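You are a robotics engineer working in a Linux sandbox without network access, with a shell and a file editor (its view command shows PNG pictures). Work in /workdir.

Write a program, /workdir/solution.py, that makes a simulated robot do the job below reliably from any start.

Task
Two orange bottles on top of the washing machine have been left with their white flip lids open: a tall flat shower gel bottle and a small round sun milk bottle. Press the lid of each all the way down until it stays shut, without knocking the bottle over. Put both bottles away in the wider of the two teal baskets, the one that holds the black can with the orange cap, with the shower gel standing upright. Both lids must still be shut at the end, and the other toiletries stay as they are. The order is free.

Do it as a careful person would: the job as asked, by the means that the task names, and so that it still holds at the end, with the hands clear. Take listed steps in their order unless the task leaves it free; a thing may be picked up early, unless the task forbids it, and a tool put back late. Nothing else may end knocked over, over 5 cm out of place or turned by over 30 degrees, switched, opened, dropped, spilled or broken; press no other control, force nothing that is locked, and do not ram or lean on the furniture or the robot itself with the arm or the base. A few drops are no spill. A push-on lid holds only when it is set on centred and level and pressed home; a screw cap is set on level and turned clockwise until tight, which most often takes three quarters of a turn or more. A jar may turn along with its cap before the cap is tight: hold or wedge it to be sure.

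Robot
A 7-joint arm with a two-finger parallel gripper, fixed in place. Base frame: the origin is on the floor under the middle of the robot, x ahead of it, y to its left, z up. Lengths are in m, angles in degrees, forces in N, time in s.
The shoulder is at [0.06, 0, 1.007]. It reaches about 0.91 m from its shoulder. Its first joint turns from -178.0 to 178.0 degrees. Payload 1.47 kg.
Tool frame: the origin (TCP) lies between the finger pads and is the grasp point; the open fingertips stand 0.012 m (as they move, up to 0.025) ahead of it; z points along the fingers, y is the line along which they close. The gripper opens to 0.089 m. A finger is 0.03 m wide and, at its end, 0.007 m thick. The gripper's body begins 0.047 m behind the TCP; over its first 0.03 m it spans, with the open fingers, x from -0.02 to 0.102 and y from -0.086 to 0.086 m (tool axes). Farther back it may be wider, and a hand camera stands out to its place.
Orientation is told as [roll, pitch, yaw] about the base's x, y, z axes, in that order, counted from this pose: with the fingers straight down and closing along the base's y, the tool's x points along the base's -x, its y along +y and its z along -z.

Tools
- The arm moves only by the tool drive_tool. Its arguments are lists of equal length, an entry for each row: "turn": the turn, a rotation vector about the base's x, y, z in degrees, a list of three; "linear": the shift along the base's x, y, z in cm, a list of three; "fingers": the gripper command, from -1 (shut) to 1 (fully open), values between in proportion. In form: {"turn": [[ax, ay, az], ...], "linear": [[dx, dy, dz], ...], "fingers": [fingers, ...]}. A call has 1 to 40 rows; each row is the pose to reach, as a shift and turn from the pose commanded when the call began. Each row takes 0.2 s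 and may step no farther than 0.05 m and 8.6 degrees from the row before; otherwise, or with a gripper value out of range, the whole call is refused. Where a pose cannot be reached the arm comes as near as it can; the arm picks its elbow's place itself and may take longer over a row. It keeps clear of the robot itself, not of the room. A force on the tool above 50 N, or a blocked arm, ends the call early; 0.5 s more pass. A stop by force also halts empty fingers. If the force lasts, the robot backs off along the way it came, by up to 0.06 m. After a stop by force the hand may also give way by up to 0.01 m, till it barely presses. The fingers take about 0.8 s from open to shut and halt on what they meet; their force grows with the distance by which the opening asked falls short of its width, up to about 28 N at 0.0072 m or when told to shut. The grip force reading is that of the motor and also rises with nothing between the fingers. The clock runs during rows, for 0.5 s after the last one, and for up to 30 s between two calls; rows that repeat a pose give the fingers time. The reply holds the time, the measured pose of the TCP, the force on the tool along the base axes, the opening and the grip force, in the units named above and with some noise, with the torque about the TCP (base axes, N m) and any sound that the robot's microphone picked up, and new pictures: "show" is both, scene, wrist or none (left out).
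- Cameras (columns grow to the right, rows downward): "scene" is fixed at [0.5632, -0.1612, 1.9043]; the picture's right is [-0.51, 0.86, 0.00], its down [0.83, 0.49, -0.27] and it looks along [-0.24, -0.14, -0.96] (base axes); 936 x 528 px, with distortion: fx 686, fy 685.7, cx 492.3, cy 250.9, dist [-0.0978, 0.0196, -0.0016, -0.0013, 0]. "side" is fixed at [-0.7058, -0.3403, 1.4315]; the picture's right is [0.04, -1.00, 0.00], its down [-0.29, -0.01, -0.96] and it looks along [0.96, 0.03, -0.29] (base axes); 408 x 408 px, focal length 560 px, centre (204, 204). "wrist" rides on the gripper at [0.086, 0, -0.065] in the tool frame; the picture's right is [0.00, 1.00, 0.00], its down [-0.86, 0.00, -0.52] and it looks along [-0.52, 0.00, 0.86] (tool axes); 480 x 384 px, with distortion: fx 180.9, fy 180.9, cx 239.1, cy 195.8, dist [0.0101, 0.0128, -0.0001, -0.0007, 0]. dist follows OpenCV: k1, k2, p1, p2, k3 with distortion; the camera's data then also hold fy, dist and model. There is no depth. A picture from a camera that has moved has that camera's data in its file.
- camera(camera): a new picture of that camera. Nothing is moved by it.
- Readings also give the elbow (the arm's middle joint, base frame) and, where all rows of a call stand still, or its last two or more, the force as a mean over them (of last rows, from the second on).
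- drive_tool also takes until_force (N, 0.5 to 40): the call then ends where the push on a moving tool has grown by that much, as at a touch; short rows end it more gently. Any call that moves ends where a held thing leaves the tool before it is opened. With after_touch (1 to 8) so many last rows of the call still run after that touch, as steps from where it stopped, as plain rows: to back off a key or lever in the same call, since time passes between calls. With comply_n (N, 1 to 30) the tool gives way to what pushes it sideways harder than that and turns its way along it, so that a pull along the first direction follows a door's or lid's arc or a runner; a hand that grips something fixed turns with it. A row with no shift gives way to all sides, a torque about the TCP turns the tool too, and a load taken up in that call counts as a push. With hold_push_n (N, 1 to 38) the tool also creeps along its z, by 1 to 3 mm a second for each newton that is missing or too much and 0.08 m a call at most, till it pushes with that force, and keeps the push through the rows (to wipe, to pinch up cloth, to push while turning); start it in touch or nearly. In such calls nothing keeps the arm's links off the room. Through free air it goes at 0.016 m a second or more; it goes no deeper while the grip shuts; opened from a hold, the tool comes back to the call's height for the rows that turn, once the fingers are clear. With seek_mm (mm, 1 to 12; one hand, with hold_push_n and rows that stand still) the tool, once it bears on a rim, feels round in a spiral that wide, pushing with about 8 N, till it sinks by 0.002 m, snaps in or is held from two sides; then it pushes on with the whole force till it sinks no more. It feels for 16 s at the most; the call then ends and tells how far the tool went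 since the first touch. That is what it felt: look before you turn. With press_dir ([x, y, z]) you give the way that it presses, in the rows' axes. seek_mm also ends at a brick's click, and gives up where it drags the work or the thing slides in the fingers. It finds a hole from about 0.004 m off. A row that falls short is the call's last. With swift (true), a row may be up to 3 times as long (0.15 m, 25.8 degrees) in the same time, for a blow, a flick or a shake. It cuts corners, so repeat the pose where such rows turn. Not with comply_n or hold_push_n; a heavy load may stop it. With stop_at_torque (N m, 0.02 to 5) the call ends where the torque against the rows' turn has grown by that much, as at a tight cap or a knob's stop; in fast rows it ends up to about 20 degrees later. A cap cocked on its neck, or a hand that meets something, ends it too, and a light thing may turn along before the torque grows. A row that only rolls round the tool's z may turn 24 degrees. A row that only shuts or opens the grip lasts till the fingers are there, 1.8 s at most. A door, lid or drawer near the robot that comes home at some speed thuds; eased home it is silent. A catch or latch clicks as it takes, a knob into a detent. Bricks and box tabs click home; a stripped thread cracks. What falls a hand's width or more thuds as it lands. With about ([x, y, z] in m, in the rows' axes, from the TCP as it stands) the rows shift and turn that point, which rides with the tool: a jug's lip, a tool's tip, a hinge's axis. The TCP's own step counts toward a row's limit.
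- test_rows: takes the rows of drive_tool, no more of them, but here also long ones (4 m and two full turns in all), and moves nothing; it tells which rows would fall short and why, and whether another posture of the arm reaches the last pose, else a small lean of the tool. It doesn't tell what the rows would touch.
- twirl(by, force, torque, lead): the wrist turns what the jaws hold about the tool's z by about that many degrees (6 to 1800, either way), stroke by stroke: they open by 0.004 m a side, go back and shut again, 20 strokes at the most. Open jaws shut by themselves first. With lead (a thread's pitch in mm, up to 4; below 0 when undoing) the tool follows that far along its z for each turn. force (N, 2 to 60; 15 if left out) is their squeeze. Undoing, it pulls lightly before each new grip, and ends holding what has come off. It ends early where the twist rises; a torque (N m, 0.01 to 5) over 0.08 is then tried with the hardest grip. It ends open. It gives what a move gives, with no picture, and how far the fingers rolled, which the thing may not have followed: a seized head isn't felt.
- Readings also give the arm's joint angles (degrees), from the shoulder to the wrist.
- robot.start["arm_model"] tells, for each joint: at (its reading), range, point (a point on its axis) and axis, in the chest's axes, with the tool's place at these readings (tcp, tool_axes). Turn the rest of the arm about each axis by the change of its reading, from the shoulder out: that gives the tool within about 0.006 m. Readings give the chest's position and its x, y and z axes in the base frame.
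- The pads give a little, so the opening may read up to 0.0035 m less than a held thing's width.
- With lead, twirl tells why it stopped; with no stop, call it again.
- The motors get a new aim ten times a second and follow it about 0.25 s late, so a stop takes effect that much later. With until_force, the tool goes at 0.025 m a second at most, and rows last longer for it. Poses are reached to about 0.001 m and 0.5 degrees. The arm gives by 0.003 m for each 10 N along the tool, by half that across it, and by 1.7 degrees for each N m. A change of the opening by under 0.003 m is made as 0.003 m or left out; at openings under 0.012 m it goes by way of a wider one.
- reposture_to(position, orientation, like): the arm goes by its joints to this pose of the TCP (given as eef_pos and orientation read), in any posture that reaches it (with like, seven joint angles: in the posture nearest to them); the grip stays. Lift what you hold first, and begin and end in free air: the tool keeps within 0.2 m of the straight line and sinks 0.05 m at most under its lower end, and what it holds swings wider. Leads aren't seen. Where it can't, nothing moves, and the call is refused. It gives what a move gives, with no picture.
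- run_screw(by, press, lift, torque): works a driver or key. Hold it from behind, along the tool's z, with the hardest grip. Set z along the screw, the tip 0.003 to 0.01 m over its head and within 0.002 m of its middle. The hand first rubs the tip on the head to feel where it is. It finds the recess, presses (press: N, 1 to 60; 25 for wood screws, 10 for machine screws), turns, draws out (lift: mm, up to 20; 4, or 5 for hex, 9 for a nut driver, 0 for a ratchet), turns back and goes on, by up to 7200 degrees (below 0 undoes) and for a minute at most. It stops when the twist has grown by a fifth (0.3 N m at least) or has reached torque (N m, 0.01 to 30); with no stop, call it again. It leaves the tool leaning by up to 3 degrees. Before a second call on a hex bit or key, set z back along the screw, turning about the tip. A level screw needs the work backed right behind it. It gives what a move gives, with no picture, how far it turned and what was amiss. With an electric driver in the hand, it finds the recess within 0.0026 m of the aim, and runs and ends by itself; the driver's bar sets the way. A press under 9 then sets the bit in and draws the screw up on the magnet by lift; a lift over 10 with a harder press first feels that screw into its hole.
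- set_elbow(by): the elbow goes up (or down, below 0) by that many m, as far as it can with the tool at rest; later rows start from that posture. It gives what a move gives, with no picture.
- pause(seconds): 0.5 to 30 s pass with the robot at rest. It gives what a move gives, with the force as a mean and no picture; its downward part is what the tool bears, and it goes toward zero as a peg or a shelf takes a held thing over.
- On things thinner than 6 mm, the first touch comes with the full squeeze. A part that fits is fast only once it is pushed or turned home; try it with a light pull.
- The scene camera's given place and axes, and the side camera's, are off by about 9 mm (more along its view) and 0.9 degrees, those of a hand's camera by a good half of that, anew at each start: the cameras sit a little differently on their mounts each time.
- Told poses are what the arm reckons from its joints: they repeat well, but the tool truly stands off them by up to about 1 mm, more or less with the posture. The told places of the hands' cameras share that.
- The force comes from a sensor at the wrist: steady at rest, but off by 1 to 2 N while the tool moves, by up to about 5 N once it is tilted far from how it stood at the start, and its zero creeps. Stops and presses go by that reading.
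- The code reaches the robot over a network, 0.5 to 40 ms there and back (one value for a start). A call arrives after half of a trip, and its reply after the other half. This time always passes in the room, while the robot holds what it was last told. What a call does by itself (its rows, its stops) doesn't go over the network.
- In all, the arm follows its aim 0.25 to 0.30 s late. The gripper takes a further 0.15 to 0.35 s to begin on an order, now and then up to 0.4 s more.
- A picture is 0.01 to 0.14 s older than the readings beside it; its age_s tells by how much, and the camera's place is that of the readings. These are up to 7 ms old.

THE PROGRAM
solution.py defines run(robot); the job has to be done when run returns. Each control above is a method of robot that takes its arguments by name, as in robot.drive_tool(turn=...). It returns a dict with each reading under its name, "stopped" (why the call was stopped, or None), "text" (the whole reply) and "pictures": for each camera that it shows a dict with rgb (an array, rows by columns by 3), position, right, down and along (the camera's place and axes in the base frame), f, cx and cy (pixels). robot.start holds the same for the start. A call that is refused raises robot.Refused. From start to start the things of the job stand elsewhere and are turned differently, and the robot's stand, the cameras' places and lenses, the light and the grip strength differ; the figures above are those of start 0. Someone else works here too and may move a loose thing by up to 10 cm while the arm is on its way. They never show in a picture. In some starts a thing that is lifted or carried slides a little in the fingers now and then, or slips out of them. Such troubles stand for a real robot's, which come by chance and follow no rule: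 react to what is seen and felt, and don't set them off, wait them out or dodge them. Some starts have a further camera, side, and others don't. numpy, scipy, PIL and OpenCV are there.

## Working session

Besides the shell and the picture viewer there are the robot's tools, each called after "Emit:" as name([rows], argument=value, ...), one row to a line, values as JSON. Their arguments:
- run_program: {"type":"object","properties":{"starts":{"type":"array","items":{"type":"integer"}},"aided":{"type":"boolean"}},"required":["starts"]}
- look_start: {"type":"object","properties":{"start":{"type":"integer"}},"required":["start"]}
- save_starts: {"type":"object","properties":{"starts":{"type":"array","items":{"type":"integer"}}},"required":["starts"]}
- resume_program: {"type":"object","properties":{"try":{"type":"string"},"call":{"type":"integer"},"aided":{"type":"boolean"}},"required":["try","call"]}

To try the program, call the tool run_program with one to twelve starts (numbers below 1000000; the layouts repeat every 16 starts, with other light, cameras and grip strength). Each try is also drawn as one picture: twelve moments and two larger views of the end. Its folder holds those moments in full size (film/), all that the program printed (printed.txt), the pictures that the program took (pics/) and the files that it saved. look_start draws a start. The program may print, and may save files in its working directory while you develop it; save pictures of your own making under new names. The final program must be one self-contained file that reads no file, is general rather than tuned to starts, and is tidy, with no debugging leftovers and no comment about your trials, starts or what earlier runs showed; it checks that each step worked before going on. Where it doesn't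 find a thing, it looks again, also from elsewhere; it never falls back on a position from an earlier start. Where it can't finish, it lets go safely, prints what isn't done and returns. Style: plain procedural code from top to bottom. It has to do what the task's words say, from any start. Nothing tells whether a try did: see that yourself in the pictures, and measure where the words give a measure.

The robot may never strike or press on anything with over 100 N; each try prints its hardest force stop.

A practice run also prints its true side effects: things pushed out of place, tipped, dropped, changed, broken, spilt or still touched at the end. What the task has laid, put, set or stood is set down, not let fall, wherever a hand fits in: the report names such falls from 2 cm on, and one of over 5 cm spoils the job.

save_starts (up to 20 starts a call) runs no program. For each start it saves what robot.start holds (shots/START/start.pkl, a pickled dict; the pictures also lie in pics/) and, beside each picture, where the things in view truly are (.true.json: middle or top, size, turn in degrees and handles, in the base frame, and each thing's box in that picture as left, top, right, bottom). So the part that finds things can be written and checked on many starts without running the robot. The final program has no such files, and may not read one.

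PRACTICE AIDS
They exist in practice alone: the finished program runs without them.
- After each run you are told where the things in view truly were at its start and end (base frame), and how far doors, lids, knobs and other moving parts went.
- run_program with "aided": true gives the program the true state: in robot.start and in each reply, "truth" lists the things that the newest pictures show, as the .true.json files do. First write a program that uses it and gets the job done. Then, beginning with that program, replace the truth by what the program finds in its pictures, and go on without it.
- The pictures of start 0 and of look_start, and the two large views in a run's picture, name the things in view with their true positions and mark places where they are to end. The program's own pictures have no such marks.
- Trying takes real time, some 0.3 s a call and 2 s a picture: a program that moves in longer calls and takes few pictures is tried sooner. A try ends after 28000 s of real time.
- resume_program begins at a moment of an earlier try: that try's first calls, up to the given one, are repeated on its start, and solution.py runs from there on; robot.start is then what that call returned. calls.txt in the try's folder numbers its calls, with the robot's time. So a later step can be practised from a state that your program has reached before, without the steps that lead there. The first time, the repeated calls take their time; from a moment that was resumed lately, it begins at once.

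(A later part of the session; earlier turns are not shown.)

```bash
cd /workdir; sed -n 1,460p solution.py
```

```text
"""Shut the flip lids of the two orange bottles and stand both in the wide teal basket.

A pose of the tool is the array [x, y, z, lean about x, lean about y, yaw], in m and degrees.
"""
from functools import lru_cache

import cv2
import numpy as np
from scipy import ndimage
from scipy.spatial.transform import Rotation

# The robot
UP = np.array([0.0, 0.0, 1.0])
FINGERS_DOWN = np.diag([-1.0, 1.0, -1.0])
SHOULDER = np.array([0.06, 0.0, 1.007])
OPEN = 0.0888
# Points on an open finger's outline as the wrist camera sees it, with the way out of the finger.
FINGER_OUTLINE = np.array(
    [(0.015, y, 0.0114, 1, 0, 1) for y in (0.0465, 0.048, 0.0495)]
    + [(x, 0.045, 0.012, 0, -1, 0) for x in (0.008, 0.002, -0.004)]
    + [(-0.015, 0.045, z, -1, -1, 0) for z in (0.002, -0.006, -0.014)]
    + [(0.015, 0.0518, z, 0, 1, 0) for z in (0.008, 0.005)])

# Heights of the washing machine, the wide basket's floor and rim, and the tallest toiletries
TOP, FLOOR, RIM, TALLEST = 0.85, 0.856, 0.972, 1.05
WIDE, NARROW = (0.266, 0.246), (0.28, 0.2)

# A bottle's x runs along its hinge, and its lid shuts toward -y. Body and lid are stacks of
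# (height, half width, half depth); the body is free of print from its fourth level up.
# "holds" are heights of the TCP above its foot for carrying it, the surest first, and "handles"
# are heights at which it can be taken when it has fallen over.
# The lotion is only in the way. Its "lid" is its pump, from which a thin spout stands out.
GEL = dict(name="shower gel", colour="orange", squareness=2.6,
           body=[(0, 0.035, 0.0175), (0.01, 0.036, 0.0185), (0.085, 0.036, 0.0185),
                 (0.11, 0.0335, 0.017), (0.134, 0.0288, 0.014), (0.147, 0.0223, 0.0125)],
           cap=(0.023, 0.0128), hinge=0.163, overhang=-0.001,
           lid=[(-0.001, 0.022, 0.0105), (0.0105, 0.022, 0.0105)],
           pinch=0.044, release=0.046, holds=(0.139, 0.151, 0.163),
           handles=(0.05, 0.09, 0.12, 0.155))
MILK = dict(name="sun milk", colour="orange", squareness=2.0,
            body=[(0, 0.018, 0.018), (0.005, 0.019, 0.019), (0.04, 0.019, 0.019),
                  (0.049, 0.0175, 0.0175), (0.058, 0.015, 0.015), (0.067, 0.012, 0.012)],
            cap=(0.0125, 0.0125), hinge=0.083, overhang=-0.0005,
            lid=[(0, 0.0115, 0.0115), (0.01, 0.0115, 0.0115)],
            pinch=0.024, release=0.037, holds=(0.09,), handles=(0.014, 0.035, 0.075))
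LOTION = dict(name="lotion", colour="pink", squareness=2.0,
              body=[(0, 0.026, 0.026), (0.005, 0.027, 0.027), (0.09, 0.027, 0.027),
                    (0.105, 0.027, 0.027), (0.125, 0.022, 0.022), (0.142, 0.014, 0.014)],
              cap=(0.014, 0.014), hinge=0.187, overhang=0,
              lid=[(0, 0.014, 0.014), (0.01, 0.014, 0.014)])
SPOUT_LENGTH, SPOUT_HEIGHT = 0.043, 0.19
LID_THICKNESS, LID_RADIUS = 0.0115, 0.012
LID_OPEN, LID_HALF = 100, 50
# How far a bottle may be found tipped, in degrees
STANDING, LYING, LEANING = (0,), (90,), (25, 45, 65, 85, 110)
# A lid that only rests on its catch stands higher than this above its hinge.
LATCHED_BELOW = 0.0132

# The map: cells of the plane around the robot, and levels above it
CELL = 0.004
PLANE = np.stack(np.meshgrid(np.arange(-0.1, 1.0, CELL), np.arange(-1.0, 1.0, CELL),
                             indexing="ij"), -1)
LEVELS = np.arange(FLOOR + 0.004, TALLEST + 0.01, 0.005)


# ---------------------------------------------------------------- geometry

def turn(vector):
    return Rotation.from_rotvec(vector, degrees=True).as_matrix()


def heading(angle):
    return np.array([np.cos(np.radians(angle)), np.sin(np.radians(angle)), 0.0])


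def bearing(place):
    return np.degrees(np.arctan2(place[1] - SHOULDER[1], place[0] - SHOULDER[0]))


def ramp(value, low, high):
    return np.clip((value - low) / (high - low), 0, 1)


def grid(*spans):
    return np.stack(np.meshgrid(*spans, indexing="ij"), -1).reshape(-1, len(spans))


def outside(xy, size, yaw, corner=0.04):
    """How far points lie outside a rounded rectangle about the origin; below 0 inside it."""
    d = np.abs(xy @ turn(yaw * UP)[:2, :2]) - np.array(size) / 2 + corner
    return np.linalg.norm(np.maximum(d, 0), axis=-1) + np.minimum(d.max(-1), 0) - corner


def cells(points):
    index = np.rint((points[..., :2] - PLANE[0, 0]) / CELL).astype(int)
    return index[..., 0].clip(0, PLANE.shape[0] - 1), index[..., 1].clip(0, PLANE.shape[1] - 1)


def cells_near(xy, distance):
    return np.linalg.norm(PLANE - xy, axis=-1) < distance


def cells_among(points):
    hull = cv2.convexHull(np.stack(cells(points)[::-1], -1).astype(np.int32))
    return cv2.fillConvexPoly(np.zeros(PLANE.shape[:2], np.uint8), hull, 1)


def rings(levels, squareness):
    angles = np.radians(np.arange(0, 360, 15))
    ring = np.c_[np.cos(angles), np.sin(angles)]
    ring /= np.linalg.norm(ring, squareness, axis=1, keepdims=True)
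    return np.concatenate([np.c_[ring * (w, d), np.full(len(ring), h)] for h, w, d in levels])


def standing(kind, xy, z, yaw):
    """A bottle: its middle, what it rests on, its turn, how far it tips and how its lid stands."""
    return dict(kind=kind, xy=np.array(xy, float), z=z, yaw=yaw, tip=0, lid=0, latched=False)


def size_at(kind, height):
    """The half width and half depth of a bottle at heights above its foot."""
    levels, widths, depths = np.array(kind["body"][1:] + [(kind["hinge"], *kind["cap"])]).T
    return np.interp(height, levels, widths), np.interp(height, levels, depths)


def bottle_frame(bottle):
    """The middle of a bottle's foot, and its axes."""
    axes = turn(bottle["yaw"] * UP) @ turn([-bottle["tip"], 0, 0])
    foot = bottle["xy"] - axes[:2, 2] * bottle["kind"]["hinge"] / 2
    return np.r_[foot, bottle["z"] - axes[2, 1] * bottle["kind"]["body"][1][2]], axes


def bottle_parts(bottle):
    """Points on a bottle's body, on the unprinted part of that, on its cap and on its lid."""
    kind = bottle["kind"]
    body, cap, hinge, squareness = kind["body"], kind["cap"], kind["hinge"], kind["squareness"]
    lid = rings(kind["lid"], squareness) - [0, LID_RADIUS + kind["overhang"], 0]
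    parts = [rings(body, squareness), rings(body[3:], squareness),
             rings([(body[-1][0], *cap), (hinge - 0.001, *cap)], squareness),
             lid @ turn([-bottle["lid"], 0, 0]).T + [0, LID_RADIUS, hinge]]
    foot, axes = bottle_frame(bottle)
    return [part @ axes.T + foot for part in parts]


def hinge_of(bottle):
    """A standing bottle's hinge, and the level direction in which its lid shuts."""
    forward = np.cross(heading(bottle["yaw"]), UP)
    return bottle_frame(bottle)[0] - LID_RADIUS * forward + bottle["kind"]["hinge"] * UP, forward


def axes_of(pose):
    return turn([pose[3], pose[4], 0]) @ turn(pose[5] * UP) @ FINGERS_DOWN


def pose_of(place, axes):
    """The pose with these tool axes, its yaw counted so that the last joint need not wrap."""
    pivot = np.cross(-UP, axes[:, 2])
    sine = np.linalg.norm(pivot)
    lean = pivot / max(sine, 1e-9) * np.degrees(np.arctan2(sine, -axes[2, 2]))
    level = turn(-lean) @ axes @ FINGERS_DOWN
    yaw = np.degrees(np.arctan2(level[1, 0], level[0, 0]))
    return np.r_[place, lean[:2], bearing(place) + (yaw - bearing(place)) % 360]


def upright(xy, z, yaw):
    return np.r_[xy, z, 0, 0, yaw]


def at_height(pose, z):
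    return np.r_[pose[:2], z, pose[3:]]


def raised(pose, rise):
    return at_height(pose, pose[2] + rise)


def backed_off(pose, distance):
    return np.r_[pose[:3] - distance * axes_of(pose)[:, 2], pose[3:]]


def in_reach(pose, spare=0.0):
    """Whether the arm's wrist can get behind this pose with the elbow still a little bent."""
    along = axes_of(pose)[:, 2]
    wrist = pose[:3] - 0.2468 * along - SHOULDER
    ahead = wrist @ along
    return np.hypot(ahead, np.linalg.norm(wrist - ahead * along) - 0.076) < 0.635 + spare


def roll_is_free(pose):
    return 25 < pose[5] - bearing(pose) < 335


def within_reach(pose, about=0.0):
    """The pose, leaning outward as far as reach asks, about a point so far along the tool."""
    axes = axes_of(pose)
    centre = pose[:3] + about * axes[:, 2]
    leaned = pose
    for angle in np.arange(0.5, 45, 0.5):
        if in_reach(leaned):
            break
        tilted = turn(np.cross(heading(bearing(pose)), UP) * angle) @ axes
        leaned = pose_of(centre - about * tilted[:, 2], tilted)
        leaned[5] = pose[5] + (leaned[5] - pose[5] + 180) % 360 - 180
    return leaned


def tip_ahead(opening):
    """How far the fingertips stand ahead of the TCP; they swing forward as they shut."""
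    return np.sqrt(0.055 ** 2 - (opening / 2 - 0.0089) ** 2) - 0.03


@lru_cache
def hand_points(opening):
    """Points on the fingers, knuckles, gripper body, camera and wrist, in the tool's axes."""
    tip, half = tip_ahead(opening), opening / 2
    knuckle_y = np.interp(opening, [0, 0.044, OPEN], [0.052, 0.072, 0.087])
    knuckle_z = np.interp(opening, [0, 0.044, OPEN], [-0.04, -0.052, -0.072])
    side = [grid(np.linspace(-0.015, 0.015, 4), [half, half + 0.007], [tip]),
            grid(np.linspace(-0.015, 0.015, 4), [half + 0.013], [tip - 0.01, tip - 0.044])]
    side += [grid([-0.012, 0, 0.012], [y], [z]) for y, z in
             np.linspace([half + 0.02, tip - 0.044], [knuckle_y, knuckle_z], 5)]
    side = np.concatenate(side)
    return np.concatenate([
        side, side * [1, -1, 1],
        grid(np.linspace(-0.028, 0.028, 5), np.linspace(-0.052, 0.052, 9), [-0.047]),
        grid([-0.037, 0.037], np.linspace(-0.052, 0.052, 7), np.linspace(-0.07, -0.15, 4)),
        grid([-0.056], [-0.02, 0, 0.02], [-0.077, -0.115]),
        grid(np.linspace(0.05, 0.11, 5), [-0.016, 0, 0.016], [-0.06, -0.1]),
        grid([-0.05, 0, 0.05], [-0.05, 0, 0.05], np.linspace(-0.17, -0.3, 5))])


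def hand_at(pose, opening):
    return hand_points(opening) @ axes_of(pose).T + pose[:3]


# ---------------------------------------------------------------- pictures

def make_view(picture, pose=None):
    """A picture with its camera and maps of the colours that matter; pose for a wrist picture."""
    rgb = cv2.GaussianBlur(picture["rgb"].astype(np.float32), (0, 0), 0.6)
    pixels = rgb.reshape(-1, 3)[::7] + 1
    greys = pixels[np.ptp(pixels, axis=1) < 0.25 * pixels.max(1)]
    if len(greys):
        rgb /= greys.mean(0) / greys.mean()
    view = dict(picture, pose=pose, position=np.array(picture["position"], float),
                axes=np.array([picture["right"], picture["down"], picture["along"]], float).T,
                brightness=rgb.mean(2), white=rgb.min(2) / np.percentile(rgb[::4, ::4].min(2), 90))
    r, g, b = cv2.split(rgb)
    warmth, hue = (r - b) / (r + b + 15), (g - b) / np.maximum(r - b, 1)
    view["orange"] = ramp(warmth, 0.18, 0.42) * ramp(hue, 0.1, 0.22) * ramp(hue, 0.66, 0.56)
    view["pink"] = (ramp((r - g) / (r + g + 15), 0.06, 0.14) * ramp(warmth, 0.02, 0.06)
                    * ramp((b - g) / np.maximum(r - g, 1), 0.1, 0.25))
    r, g, b = cv2.split(cv2.GaussianBlur(rgb, (0, 0), 1.0))
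    view["teal"] = (ramp((b - r) / (b + r + 6), 0.1, 0.22)
                    * ramp((g - r) / np.maximum(b - r, 1), 0.42, 0.55))
    return view


def project(view, points):
    local = (points - view["position"]) @ view["axes"]
    depth = np.maximum(local[..., 2], 0.01)
    x, y = np.clip(local[..., 0] / depth, -1.8, 1.8), np.clip(local[..., 1] / depth, -1.8, 1.8)
    k1, k2, p1, p2, k3 = view.get("dist", np.zeros(5))
    r2 = x * x + y * y
    scale = 1 + r2 * (k1 + r2 * (k2 + r2 * k3))
    column = x * scale + 2 * p1 * x * y + p2 * (r2 + 2 * x * x)
    row = y * scale + 2 * p2 * x * y + p1 * (r2 + 2 * y * y)
    return np.stack([view["cx"] + view["f"] * column,
                     view["cy"] + view.get("fy", view["f"]) * row], -1)


def sample(image, pixels):
    flat = pixels.reshape(-1, 2)
    values = ndimage.map_coordinates(image, [flat[:, 1], flat[:, 0]], order=1, mode="nearest")
    return values.reshape(pixels.shape[:-1])


def in_sight(view, pixels):
    """Whether these pixels lie in the picture and clear of the hand."""
    rows, columns = view["brightness"].shape
    if view["pose"] is not None:
        rows = project(view, view["pose"][:3] + axes_of(view["pose"]) @ [0.015, 0, 0.012])[1]
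    return ((pixels > 0) & (pixels < [columns - 1, rows - 1])).all(-1)


def colour_at(view, colour, points):
    """The colour's strength where the points show, and whether they show."""
    pixels = project(view, points)
    seen = in_sight(view, pixels)
    return sample(view[colour], pixels) * seen, seen


def mount_shift(views):
    """How far the wrist camera sits off its told place, in tool axes, from the open fingers."""
    view = views[0]
    tcp, axes = view["pose"][:3], axes_of(view["pose"])
    image = np.log(np.mean([v["brightness"] for v in views], axis=0) + 5)
    outline = np.r_[FINGER_OUTLINE, FINGER_OUTLINE * [1, -1, 1, 1, -1, 1]]
    best = np.zeros(3)
    for step, count in ((0.0015, 16), (0.0003, 6)):
        shifts = best + grid(*[np.arange(-count, count + 1) * step] * 3)
        points, outward = outline[:, :3] - shifts[:, None], outline[:, 3:] * (0.0005 + step / 2)
        beside, on = [sample(image, project(view, tcp + (points + side * outward) @ axes.T))
                      for side in (1, -1)]
        best = shifts[np.minimum(beside - on, 0.8).mean(1).argmax()]
    return best


def from_above(views, colour, z):
    """Per cell of the map at this height: the colour summed over the views, and their number."""
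    points = np.dstack([PLANE, np.full(PLANE.shape[:2], z)])
    return np.sum([colour_at(view, colour, points) for view in views], axis=0, dtype=np.float32)


def colour_peaks(views, colour, z, allowed, least):
    """Places where the views agree on the colour at this height, the clearest first."""
    strength = cv2.GaussianBlur(from_above(views, colour, z)[0] / len(views), (0, 0), 3)
    peak = (strength == cv2.dilate(strength, np.ones((9, 9)))) & (strength > least) & allowed
    return PLANE[peak][np.argsort(-strength[peak])]


# ---------------------------------------------------------------- finding bottles

def window(view, points, margin):
    pixels, size = project(view, points), np.array(view["orange"].shape[::-1])
    low = np.clip(pixels.min(0) - margin, 0, size - 2).astype(int)
    return low, np.clip(pixels.max(0) + margin, low + 2, size).astype(int)


def silhouette(view, points, box):
    low, high = box
    fine = np.zeros(3 * (high - low)[::-1], np.uint8)
    corners = (((project(view, points) - low) * 3 + 1) * 16).round().astype(np.int32)
    cv2.fillConvexPoly(fine, cv2.convexHull(corners), 255, cv2.LINE_8, 4)
    return cv2.resize(fine, fine.shape[::-1] // np.int32(3), interpolation=cv2.INTER_AREA) / 255


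def colour_bounds(view, colour, parts, box):
    """The colour seen in a window, and the least and the most of it that this bottle would show."""
    body, plain, cap, lid = [silhouette(view, part, box) for part in parts]
    least, most = [cv2.GaussianBlur(shown * (1 - cap) * (1 - lid), (0, 0), 0.8)
                   for shown in (plain, body)]
    (left, top), (right, bottom) = box
    return view[colour][top:bottom, left:right], least, most


def likeness(views, bottle):
    """For each view, from 0 to 1, how well its colour agrees with the bottle."""
    parts, colour, scores = bottle_parts(bottle), bottle["kind"]["colour"], []
    for view in views:
        seen, least, most = colour_bounds(view, colour, parts, window(view, parts[0], 4))
        wanted = 0.35 * least + 0.65 * most
        scores.append(2 * (wanted * seen).sum() / ((wanted ** 2 + seen ** 2).sum() + 10))
    return np.array(scores)


def refine(views, bottle):
    """The bottle, shifted and turned until its outline lies on its colour in all views."""
    colour, turnable = bottle["kind"]["colour"], bottle["kind"] is GEL or bottle["tip"] > 0
    boxes = [window(view, bottle_parts(bottle)[0], 8) for view in views]
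    freedoms = np.eye(5)[:2 + turnable if bottle["tip"] in STANDING + LYING else 5]

    def moved(change):
        return dict(bottle, xy=bottle["xy"] + 0.001 * change[:2], yaw=bottle["yaw"] + 2 * change[2],
                    tip=max(bottle["tip"] + 2 * change[3], 0), z=bottle["z"] + 0.001 * change[4])

    def misfit(change):
        parts = bottle_parts(moved(change))
        bounds = [colour_bounds(view, colour, parts, box) for view, box in zip(views, boxes)]
        return np.concatenate([(seen - seen.clip(*limits)).ravel() for seen, *limits in bounds])

    change = np.zeros(5)
    for _ in range(8):
        slopes = np.array([misfit(change + d) - misfit(change - d) for d in freedoms / 2])
        step = np.linalg.solve(slopes @ slopes.T + np.eye(len(slopes)) / 2, slopes @ misfit(change))
        change -= step @ freedoms / max(1, np.abs(step).max() / 5)
        if np.abs(step).max() < 0.05:
            break
    found = moved(change)
    return dict(found, likeness=likeness(views, found).mean())


def edge_support(view, points):
    """How much of the outline of a convex part runs along edges of the picture, from -1 to 1."""
    hull = cv2.convexHull(project(view, points).astype(np.float32))[:, 0]
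    hull = np.r_[hull, hull[:1]]
    length = np.r_[0, np.cumsum(np.linalg.norm(np.diff(hull, axis=0), axis=1))]
    stations = np.linspace(0, length[-1], 48, endpoint=False)
    outline = np.transpose([np.interp(stations, length, side) for side in hull.T])
    along = np.roll(outline, -1, 0) - np.roll(outline, 1, 0)
    along *= 1.1 / (np.linalg.norm(along, axis=1, keepdims=True) + 1e-9)
    across = along[:, ::-1] * [1, -1]
    a, b, c, d = np.log(sample(view["brightness"], outline + [across, -across, along, -along]) + 10)
    return (np.tanh((np.abs(a - b) - np.abs(c - d)) / 0.06) * in_sight(view, outline)).mean()


def best_lid(views, bottle, yaws, angle):
    """The edges' best support for a lid at this angle, and the bottle's turn that gives it."""
    lids = [bottle_parts(dict(bottle, yaw=yaw, lid=angle))[3] for yaw in yaws]
    return max(zip([np.mean([edge_support(view, lid) for view in views]) for lid in lids], yaws))


def with_lid(views, bottle):
    """The bottle with its lid as the views show it; in doubt the lid is as it was last known."""
    yaws = bottle["yaw"] + np.arange(0, 360, 180 if bottle["kind"] is GEL else 3)
    options = {angle: best_lid(views, bottle, yaws, angle) for angle in (LID_OPEN, LID_HALF)}
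    options[0] = 0.3, bottle["yaw"]
    lid = max(options, key=lambda angle: options[angle][0] + 0.1 * (angle == bottle["lid"]))
    return dict(bottle, lid=lid, yaw=options[lid][1], latched=bottle["latched"] and lid == 0)


def spout_ways(views, lotion):
    """The ways that the lotion's spout may point: those in which every view shows white."""
    ways = np.arange(0, 360, 6)
    spouts = np.r_[lotion["xy"], TOP + SPOUT_HEIGHT] + np.array(
        [np.outer(np.linspace(0.02, 0.036, 6), heading(way)) for way in ways])
    white, seen = np.moveaxis([colour_at(view, "white", spouts) for view in views], 1, 0)
    dark = (ramp(white, 0.8, 0.35) * seen).sum((0, 2)) / (seen.sum((0, 2)) + 1)
    return ways[dark < dark.min() + 0.03]


def bottles_like(views, kind, allowed, z=TOP, tips=STANDING):
    """What looks like this bottle in the allowed cells, the likeliest first."""
    turns = grid(range(0, 360, 20), tips)
    if tips is STANDING:
        turns = grid(range(0, 180, 30) if kind is GEL else [0], tips)
    middle = z + kind["hinge"] * (0.55 if tips is STANDING else 0.2)
    found = []
    for xy in colour_peaks(views, kind["colour"], middle, allowed, 0.05)[:4]:
        options = [dict(standing(kind, xy, z, yaw), tip=tip) for yaw, tip in turns]
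        bottle = max(options, key=lambda option: likeness(views, option).mean())
        for flip in (0,) if tips is STANDING else (0, 180):
            turned = dict(bottle, yaw=bottle["yaw"] + flip)
            found.append(refine(views, refine(views, turned)))
    found = [bottle for bottle in found if allowed[cells(bottle["xy"])]]
    return sorted(found, key=lambda bottle: -bottle["likeness"])


# ---------------------------------------------------------------- finding baskets and free room

def find_basket(views, size, allowed=True, yaws=range(0, 180, 5)):
    """The teal rim of this size in the allowed cells that the views show best."""
    total, count = from_above(views, "teal", RIM)
    teal = (2 * total - count) / np.maximum(count, 1)
    span = np.arange(-52, 53) * CELL
    offsets, found = grid(span, span).reshape(len(span), len(span), 2), []
    for yaw in yaws:
        distance = outside(offsets, size, yaw)
        on, beside = [np.exp(-((distance + d) / 0.006) ** 2) for d in (0.007, -0.007)]
        score = cv2.filter2D(teal, -1, (on / on.sum() - beside / beside.sum()) / 2) * allowed
        peak = cells_near(PLANE.reshape(-1, 2)[score.argmax()], 0.01)
        weight = np.maximum(score - 0.9 * score.max(), 0) * peak
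        xy = (PLANE * weight[..., None]).sum((0, 1)) / max(weight.sum(), 1e-9)
        found.append(dict(xy=xy, yaw=yaw, size=size, score=score.max(), contents=None))
    return max(found, key=lambda basket: basket["score"])


def basket_moved(view, basket):
    known, best = [find_basket([view], WIDE, cells_near(basket["xy"], distance), [basket["yaw"]])
                   for distance in (0.008, 0.13)]
```

```bash
cd /workdir; sed -n 460,900p solution.py
```

```text
                   for distance in (0.008, 0.13)]
    return best["score"] > 0.3 and known["score"] < 0.6 * best["score"]


def from_rim(basket, xy=PLANE):
    return outside(xy - basket["xy"], basket["size"], basket["yaw"])


def contents_of(views, basket):
    """The height of what stands in each cell of the basket: wherever teal shows, nothing is."""
    inner = from_rim(basket) < -0.018
    solid, top = np.zeros(inner.sum(), bool), np.zeros(inner.sum())
    for z in LEVELS:
        points = np.c_[PLANE[inner], np.full(len(top), z)]
        free, witnesses = np.zeros(len(top), bool), 0
        for view in views:
            teal, seen = colour_at(view, "teal", points)
            eye = view["position"]
            at_rim = eye + (points - eye) * (eye[2] - RIM) / (eye[2] - z)
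            seen &= from_rim(basket, at_rim[:, :2]) < -0.008
            free |= seen & (teal > 0.45)
            witnesses = witnesses + seen
        solid = ~free & (solid | (witnesses >= 3) | (z == LEVELS[0]))
        top[solid] = z + 0.005
    heights = np.zeros(inner.shape)
    heights[inner] = top
    # Glare on the wall leaves thin strips, which are not things.
    heights *= ndimage.binary_dilation(ndimage.binary_opening(heights, np.ones((3, 3))), None, 2)
    wall = np.interp(from_rim(basket), [-0.018, -0.009], [FLOOR + 0.01, RIM], left=0)
    return np.maximum(ndimage.median_filter(heights, 3), wall)


def height_map(scene, but=None):
    """The height of everything known on the washing machine, but for one bottle."""
    heights = np.zeros(PLANE.shape[:2])
    for basket in filter(None, (scene["narrow"], scene["wide"])):
        handles = outside(PLANE - basket["xy"], (basket["size"][0] + 0.05, 0.12), basket["yaw"])
        heights = np.maximum(heights, (handles < 0) * (RIM - 0.022))
        if basket["contents"] is None:
            heights[from_rim(basket) < 0.002] = RIM
            heights[from_rim(basket) < -0.022] = TALLEST
        else:
            heights = np.where(from_rim(basket) < 0, basket["contents"], heights)
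    for bottle in scene["bottles"].values():
        if bottle["kind"] is not but:
            for part in bottle_parts(bottle):
                heights = np.maximum(heights, cells_among(part) * part[:, 2].max())
        for way in bottle.get("spouts", []):
            spout = grid([0, SPOUT_LENGTH], [-0.003, 0.003]) @ turn(way * UP)[:2, :2].T
            heights[cells_among(bottle["xy"] + spout) > 0] = TOP + SPOUT_HEIGHT + 0.005
    return heights


def room_in(scene, but):
    """For each level and cell the level distance to the nearest thing; below 0 inside one."""
    def distance(mask):
        return cv2.distanceTransform(mask.astype(np.uint8), cv2.DIST_L2, 5).clip(0, 25) * CELL
    heights = height_map(scene, but)
    room = np.array([distance(heights <= z) - distance(heights > z) for z in LEVELS])
    return room - scene["margin"]


def clearance(room, points):
    """The least room that a set of points has, for one set or many."""
    level = (np.searchsorted(LEVELS, points[..., 2] - 0.006) - 1).clip(0)
    return room[(level, *cells(points))].min(-1)


def lift_needed(heights, points):
    """How far a set of points has to rise to pass well over everything, for one set or many."""
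    grown = cv2.dilate(heights, cv2.getStructuringElement(cv2.MORPH_ELLIPSE, (7, 7)))
    return (np.maximum(grown[cells(points)] + 0.028, TOP + 0.02) - points[..., 2]).max(-1)


# ---------------------------------------------------------------- moving

def here(arm):
    now = arm["now"]
    axes = Rotation.from_euler("xyz", now["orientation"], degrees=True).as_matrix() @ FINGERS_DOWN
    return pose_of(np.array(now["eef_pos"]), axes)


def drive(arm, shifts, turns=None, **options):
    """One call of rows, from the pose last commanded."""
    arm["now"] = arm["robot"].drive_tool(
        linear=(100 * np.array(shifts, float)).tolist(),
        turn=np.array(np.zeros((len(shifts), 3)) if turns is None else turns).tolist(),
        fingers=[float(2 * arm["opening"] / OPEN - 1)] * len(shifts), **options)
    return arm["now"]


def follow(arm, poses, tolerance=0.005, **options):
    """Drive through poses, one a row. True if a touch that was asked for ended the way."""
    retries = 4
    while poses:
        start, part = here(arm), poses[:40]
        turns = [Rotation.from_matrix(axes_of(pose) @ axes_of(start).T).as_rotvec(degrees=True)
                 for pose in part]
        stop = drive(arm, [pose[:3] - start[:3] for pose in part], turns, **options)["stopped"]
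        if stop and "left the tool" in stop:
            raise RuntimeError("it slipped out of the fingers")
        if stop and "until_force" in options:
            return True
        if stop:
            raise RuntimeError("the arm was stopped on its way")
        end = here(arm)
        misses = [max(np.linalg.norm(end[:3] - pose[:3]),
                      0.1 * np.abs(axes_of(end) - axes_of(pose)).max()) for pose in part]
        arrived = misses[-1] < tolerance
        if not arrived and (retries == 0 or np.linalg.norm(arm["now"]["ft_force"]) > 8):
            raise RuntimeError("the arm fell short of its aim")
        poses = poses[len(part) if arrived else np.argmin(misses):]
        retries -= not arrived
    return False


def move(arm, *targets, step=0.04, about=0.0, **options):
    """Go straight from target to target, leaning where the reach asks for it."""
    poses = [here(arm)]
    for target in targets:
        start = poses[-1]
        fewest = max(np.linalg.norm((target - start)[:3]) / step,
                     np.linalg.norm((target - start)[3:]) / 6.5)
        for count in range(int(fewest) + 1, int(fewest) + 40):
            leg = [within_reach(pose, about) for pose in np.linspace(start, target, count + 1)[1:]]
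            steps = np.diff([start] + leg, axis=0)
            if (np.linalg.norm(steps[:, :3], axis=1).max() < 0.045
                    and np.linalg.norm(steps[:, 3:], axis=1).max() < 7.2):
                break
        poses += leg
    return follow(arm, poses[1:] + poses[-1:], **options)


def raise_elbow(arm, yaw):
    """Bring the elbow back up when it has swung out to the side, ending at this yaw of the hand."""
    joints, away = arm["now"]["joint angles"], bearing(here(arm))
    if abs(joints[2]) < 35 and abs(joints[0] - away) < 60:
        return
    move(arm, at_height(here(arm), max(here(arm)[2], TALLEST + 0.09)))
    level = Rotation.from_matrix(axes_of(np.r_[here(arm)[:5], yaw]) @ FINGERS_DOWN)
    try:
        arm["now"] = arm["robot"].reposture_to(
            position=arm["now"]["eef_pos"], orientation=level.as_euler("xyz", True).tolist(),
            like=[float(away), 0, 0, 80, 0, 95, float(180 + away - yaw)])
    except arm["robot"].Refused:
        print("The elbow stays out to the side.")


def travel(arm, target, opening):
    """Take the empty hand up, over everything, and down to the target."""
    start, target = here(arm), within_reach(target)
    z = max(TALLEST + 0.015 + pose[2] - hand_at(pose, 0)[:, 2].min() for pose in (start, target))
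    if start[2] < z - 0.01:
        move(arm, at_height(start, z), tolerance=0.02)
    arm["opening"] = opening
    move(arm, at_height(target, max(z, target[2])), tolerance=0.02)
    raise_elbow(arm, target[5])
    if np.linalg.norm(here(arm)[:3] - target[:3]) > 0.003:
        move(arm, target)


def grip(arm, opening):
    arm["opening"] = opening
    return drive(arm, np.zeros((2, 3)))["gripper_width"]


def look(arm):
    pose = here(arm)
    view = make_view(arm["robot"].camera(camera="wrist")["pictures"]["wrist"], pose)
    if arm["mount"] is not None:
        view["position"] += axes_of(pose) @ arm["mount"]
    return view


def look_from(arm, poses):
    """Wrist views from these poses, the nearer end first. The first ones place the camera."""
    if np.abs(poses[0] - here(arm)).sum() > np.abs(poses[-1] - here(arm)).sum():
        poses = poses[::-1]
    views = []
    for pose in poses:
        travel(arm, pose, OPEN)
        views.append(look(arm))
    if arm["mount"] is None:
        arm["mount"] = mount_shift(views)
        for view in views:
            view["position"] += axes_of(view["pose"]) @ arm["mount"]
    return views


def look_around(arm, xy):
    return look_from(arm, [upright(xy, TALLEST + 0.045, bearing(xy) + roll)
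                           for roll in (60, 140, 220, 300)])


def look_from_afar(arm):
    return [make_view(arm["robot"].camera(camera="scene")["pictures"]["scene"])]


# ---------------------------------------------------------------- taking stock

def sweep_places():
    return [SHOULDER[:2] + radius * heading(way * angle)[:2]
            for radius, way in ((0.55, 1), (0.38, -1)) for angle in range(-75, 80, 30)]


def survey_basket(arm, scene):
    """Look into the wide basket from six places for its rim and for what stands in it."""
    for _ in range(3):
        old = scene["wide"]
        centre, along = old["xy"], turn(old["yaw"] * UP)[:2, :2]
        yaw = bearing(centre) + 180
        eyes = centre + np.array([(-0.07, -0.08), (0, -0.08), (0.08, -0.08),
                                  (0.08, 0.08), (0, 0.08), (-0.07, 0.08)]) @ along.T
        views = look_from(arm, [upright(eye + 0.086 * heading(yaw)[:2], 1.14, yaw) for eye in eyes])
        near = cells_near(centre, 0.15)
        wide = find_basket(views, WIDE, near)
        wide = scene["wide"] = find_basket(views, WIDE, near, wide["yaw"] + np.arange(-3, 4))
        if wide["score"] > 0.5 and np.linalg.norm(wide["xy"] - centre) < 0.05:
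            wide.update(contents=contents_of(views, wide), views=views)
            if old["contents"] is not None and np.linalg.norm(wide["xy"] - centre) < 0.004:
                # A bottle in the basket hides floor that was seen to be free before it came.
                for bottle in scene["bottles"].values():
                    near = cells_near(bottle["xy"], 0.07) & (from_rim(wide, bottle["xy"]) < 0)
                    wide["contents"][near] = np.minimum(wide["contents"], old["contents"])[near]
            return
    scene["wide"] = None
    raise RuntimeError("the wide basket is not where it seemed to be")


def find_baskets(arm, scene, sweep):
    """Find both baskets by the scene camera or a sweep of the wrist camera, and then closely."""
    if sweep:
        views = look_from(arm, [upright(xy, 1.25, bearing(xy) + 180) for xy in sweep_places()])
    else:
        views = look_from_afar(arm)
    wide = find_basket(views, WIDE)
    if wide["score"] < 0.42:
        raise RuntimeError("the wide basket does not show")
    narrow = find_basket(views, NARROW, from_rim(wide) > 0.07)
    scene["wide"], scene["narrow"] = wide, narrow if narrow["score"] > 0.25 else None
    survey_basket(arm, scene)
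    narrow["xy"] += scene["wide"]["xy"] - wide["xy"]


def free_top(scene, kind):
    """The cells within reach where this bottle may be, beside the baskets and the other bottles."""
    allowed = cells_near(SHOULDER[:2], 0.88)
    for basket in filter(None, (scene["narrow"], scene["wide"])):
        allowed &= from_rim(basket) > 0
    for other in scene["bottles"].values():
        if kind is MILK and other["kind"] is GEL:
            allowed &= ~cells_near(other["xy"], 0.035)
    return allowed


def note_neighbours(arm, scene, views, kind):
    """Note where the lotion and the other orange bottle stand, if they show in a new place."""
    for other in (LOTION, MILK) if kind is GEL else (LOTION,):
        found = bottles_like(views, other, free_top(scene, other))
        if not found or found[0]["likeness"] < 0.55:
            continue
        seen, known = found[0], scene["bottles"].get(other["name"])
        if known is not None and np.linalg.norm(seen["xy"] - known["xy"]) < 0.012:
            continue
        if other is LOTION:
            closer = views + look_around(arm, seen["xy"])
            seen = refine(closer, seen)
            seen["spouts"] = spout_ways(closer, seen)
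        else:
            seen = with_lid(views, dict(seen, lid=LID_OPEN))
        scene["bottles"][other["name"]] = seen
        scene["stands"].append(seen["xy"])


def places_to_look(arm, scene, kind):
    """Where the bottle last was, where the scene camera sees it, then everywhere within reach."""
    if kind["name"] in scene["bottles"]:
        yield scene["bottles"][kind["name"]]["xy"]
    views = look_from_afar(arm)
    rough = [bottle for tips in (STANDING, LYING)
             for bottle in bottles_like(views, kind, free_top(scene, kind), TOP, tips)[:1]]
    for bottle in sorted(rough, key=lambda b: 0.001 * b["tip"] - b["likeness"]):
        yield bottle["xy"]
    if kind["name"] in scene["before"]:
        yield from scene["wide"]["xy"] + grid([-0.05, 0.05], [0.05, -0.05])
    yield from sweep_places()


def showed_before(views, bottle):
    """Whether earlier views already had orange where this bottle seems to be."""
    foot, axes = bottle_frame(bottle)
    spine = foot + np.outer(np.linspace(0.15, 0.7, 8), bottle["kind"]["hinge"] * axes[:, 2])
    orange, seen = np.sum([colour_at(view, "orange", spine) for view in views], axis=(0, 2))
    return orange >= 0.4 * seen


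def recognise(views, scene, kind):
    """The bottle as the views show it best. In the basket only what was not there before counts."""
    top, inside = free_top(scene, kind), from_rim(scene["wide"]) < 0
    before, found = scene["before"].get(kind["name"]), []
    searches = [(top, TOP, STANDING), (inside, FLOOR, STANDING), (top, TOP, LYING),
                (top, TOP, LEANING)] + [(inside, FLOOR + up, LEANING) for up in (0, 0.05, 0.1)]
    for allowed, z, tips in searches:
        if allowed is inside and before is None:
            continue
        for bottle in bottles_like(views, kind, allowed, z, tips):
            if allowed is top or not showed_before(before, bottle):
                found.append((bottle["likeness"] - 0.02 * len(tips), len(found), bottle))
        if found and max(found)[0] > 0.76:
            break
    return max(found)[2] if found else None


def hover(scene, bottle, yaw, opening):
    """A pose as close above the bottle as its neighbours allow."""
    pose = within_reach(upright(bottle["xy"], bottle["z"] + bottle["kind"]["hinge"] + 0.075, yaw))
    lift = lift_needed(height_map(scene, bottle["kind"]), hand_at(pose, opening))
    return within_reach(raised(pose, max(0, lift - 0.01)))


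def study_lid(arm, scene, views, bottle):
    """The standing bottle with its lid, from more and closer views unless it is still latched."""
    known = scene["bottles"].get(bottle["kind"]["name"], dict(bottle, lid=LID_OPEN))
    yaw = known["yaw"]
    if bottle["kind"] is GEL:
        yaw += (bottle["yaw"] - yaw + 90) % 180 - 90
    bottle = dict(bottle, yaw=yaw, lid=known["lid"], latched=known["latched"])
    if not with_lid(views, bottle)["latched"]:
        views = views + look_from(arm, [hover(scene, bottle, bearing(bottle["xy"]) + roll, OPEN)
                                        for roll in (40, 110, 180, 250, 320)])
    return refine(views, with_lid(views, refine(views, bottle)))


def find_bottle(arm, scene, kind):
    """Look around the bottle for its place, its turn and the state of its lid."""
    for xy in places_to_look(arm, scene, kind):
        for _ in range(3):
            views = look_around(arm, xy)
            bottle = recognise(views, scene, kind)
            if bottle is None or bottle["likeness"] < 0.45:
                break
            centred, xy = np.linalg.norm(bottle["xy"] - xy) < 0.045, bottle["xy"]
            if centred and np.sort(likeness(views, bottle))[1] > 0.66:
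                known = scene["bottles"].setdefault(kind["name"], dict(bottle, lid=LID_OPEN))
                known["xy"] = xy
                note_neighbours(arm, scene, views, kind)
                if bottle["tip"] > 0:
                    known.update(z=bottle["z"], yaw=bottle["yaw"], tip=bottle["tip"])
                    return bottle
                if bottle["z"] == TOP:
                    scene["stands"].append(xy)
                bottle = scene["bottles"][kind["name"]] = study_lid(arm, scene, views, bottle)
                return bottle
    raise LookupError("it is nowhere to be seen within reach")


def look_closely(arm, scene, bottle, yaw, opening):
    """From just above the bottle, make sure that it still stands where it was seen."""
    pose = hover(scene, bottle, yaw, opening)
    if np.linalg.norm(here(arm)[:2] - pose[:2]) < 0.06 and abs(here(arm)[5] - yaw) < 30:
        move(arm, at_height(here(arm), max(here(arm)[2], pose[2])), pose)
    else:
        travel(arm, pose, opening)
    seen = refine([look(arm)], bottle)
    if seen["likeness"] < 0.65 or np.linalg.norm(seen["xy"] - bottle["xy"]) > 0.007:
        raise RuntimeError("it no longer stands where it was seen")
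    return dict(bottle, xy=(bottle["xy"] + seen["xy"]) / 2)


def hand_poses(scene, bottle, yaws, height, opening):
    """The poses over the bottle, at this height above its foot, that leave the hand most room."""
    room, away = room_in(scene, bottle["kind"]), bearing(bottle["xy"])
    poses = [within_reach(upright(bottle["xy"], bottle["z"] + height, away + (yaw - away) % 360))
             for yaw in yaws]
    free = [clearance(room, hand_at(pose, opening)) if roll_is_free(pose) else 0 for pose in poses]
    enough = max(0.001, min(max(free) - 0.002, 0.02))
    return [pose for pose, gap in zip(poses, free) if gap >= enough]


# ---------------------------------------------------------------- shutting a lid

def swing_poses(bottle, lean, flip):
    """Poses that pinch the open lid by its sides and carry it about its hinge to half shut."""
    hinge, forward = hinge_of(bottle)
    axis = np.cross(UP, forward)
    axes = turn(axis * lean) @ turn((bottle["yaw"] + 90 + flip) * UP) @ FINGERS_DOWN
    along = axes[:, 2]
    middle = turn(-axis * LID_OPEN) @ (LID_RADIUS * forward + LID_THICKNESS / 2 * UP)
    tips = middle + 0.006 * along + 0.005 * np.cross(axis, along)
    tcp = tips - tip_ahead(bottle["kind"]["pinch"]) * along
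    swings = [turn(axis * angle) for angle in np.linspace(0, LID_OPEN - LID_HALF, 15)]
    return [pose_of(hinge + swing @ tcp, swing @ axes) for swing in swings]


def swings_for(room, bottle):
    """Rows of (merit, lean, side) for the swings that are in reach and leave the hand room."""
    outward, rated = heading(bearing(bottle["xy"])), []
    for lean, flip in grid(range(-70, 35, 5), [0, 180]):
        poses = swing_poses(bottle, lean, flip)[::7]
        poses += [backed_off(poses[0], 0.035), backed_off(poses[-1], 0.035)]
        if all(in_reach(pose) and roll_is_free(pose) for pose in poses):
            free = min(clearance(room, hand_at(pose, bottle["kind"]["pinch"] + 0.02))
                       for pose in poses)
            # Pointing far outward, the tool comes in line with the forearm, which slows the arm.
            in_line = ramp(max(axes_of(pose)[:, 2] @ outward for pose in poses), 0.4, 1)
            if free > 0.003:
                rated.append((min(free, 0.025) - 0.0003 * abs(lean + 25) - 0.02 * in_line,
                              lean, flip))
    return rated


def swing_lid(arm, scene, bottle):
    """Bring the lid to half shut, bearing down a little to keep the bottle on its foot."""
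    width = bottle["kind"]["pinch"]
    swings = swings_for(room_in(scene, bottle["kind"]), bottle)
    poses = swing_poses(bottle, *max(swings)[1:])
    look_closely(arm, scene, bottle, poses[0][5], width + 0.02)
    before = backed_off(poses[0], 0.035)
    move(arm, at_height(before, max(before[2], here(arm)[2])), before)
    if move(arm, poses[0], until_force=3) or abs(grip(arm, width - 0.006) - width) > 0.003:
        raise RuntimeError("its lid did not come between the fingers")
    poses = [raised(pose, -sink) for pose, sink in zip(poses, np.linspace(0.002, 0.0034, 15))]
    follow(arm, poses[:1] * 2 + poses, tolerance=0.008)
    grip(arm, width + 0.02)
    move(arm, backed_off(poses[-1], 0.04))


def over_lid(bottle, yaw, ahead, above):
    """The pose that has the shut fingertips so far ahead of the hinge and so far above it."""
    hinge, forward = hinge_of(bottle)
    return upright((hinge + ahead * forward)[:2], hinge[2] + above + tip_ahead(0), yaw)


def feel_lid(arm, bottle, yaw, ahead):
    """Touch the lid lightly, for its height above the hinge."""
    move(arm, over_lid(bottle, yaw, ahead, 0.02), about=tip_ahead(0))
    if not move(arm, over_lid(bottle, yaw, ahead, 0.006), about=tip_ahead(0), until_force=2):
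        raise RuntimeError("its lid was not under the fingertips")
    return backed_off(here(arm), -tip_ahead(0))[2] - hinge_of(bottle)[0][2]
```

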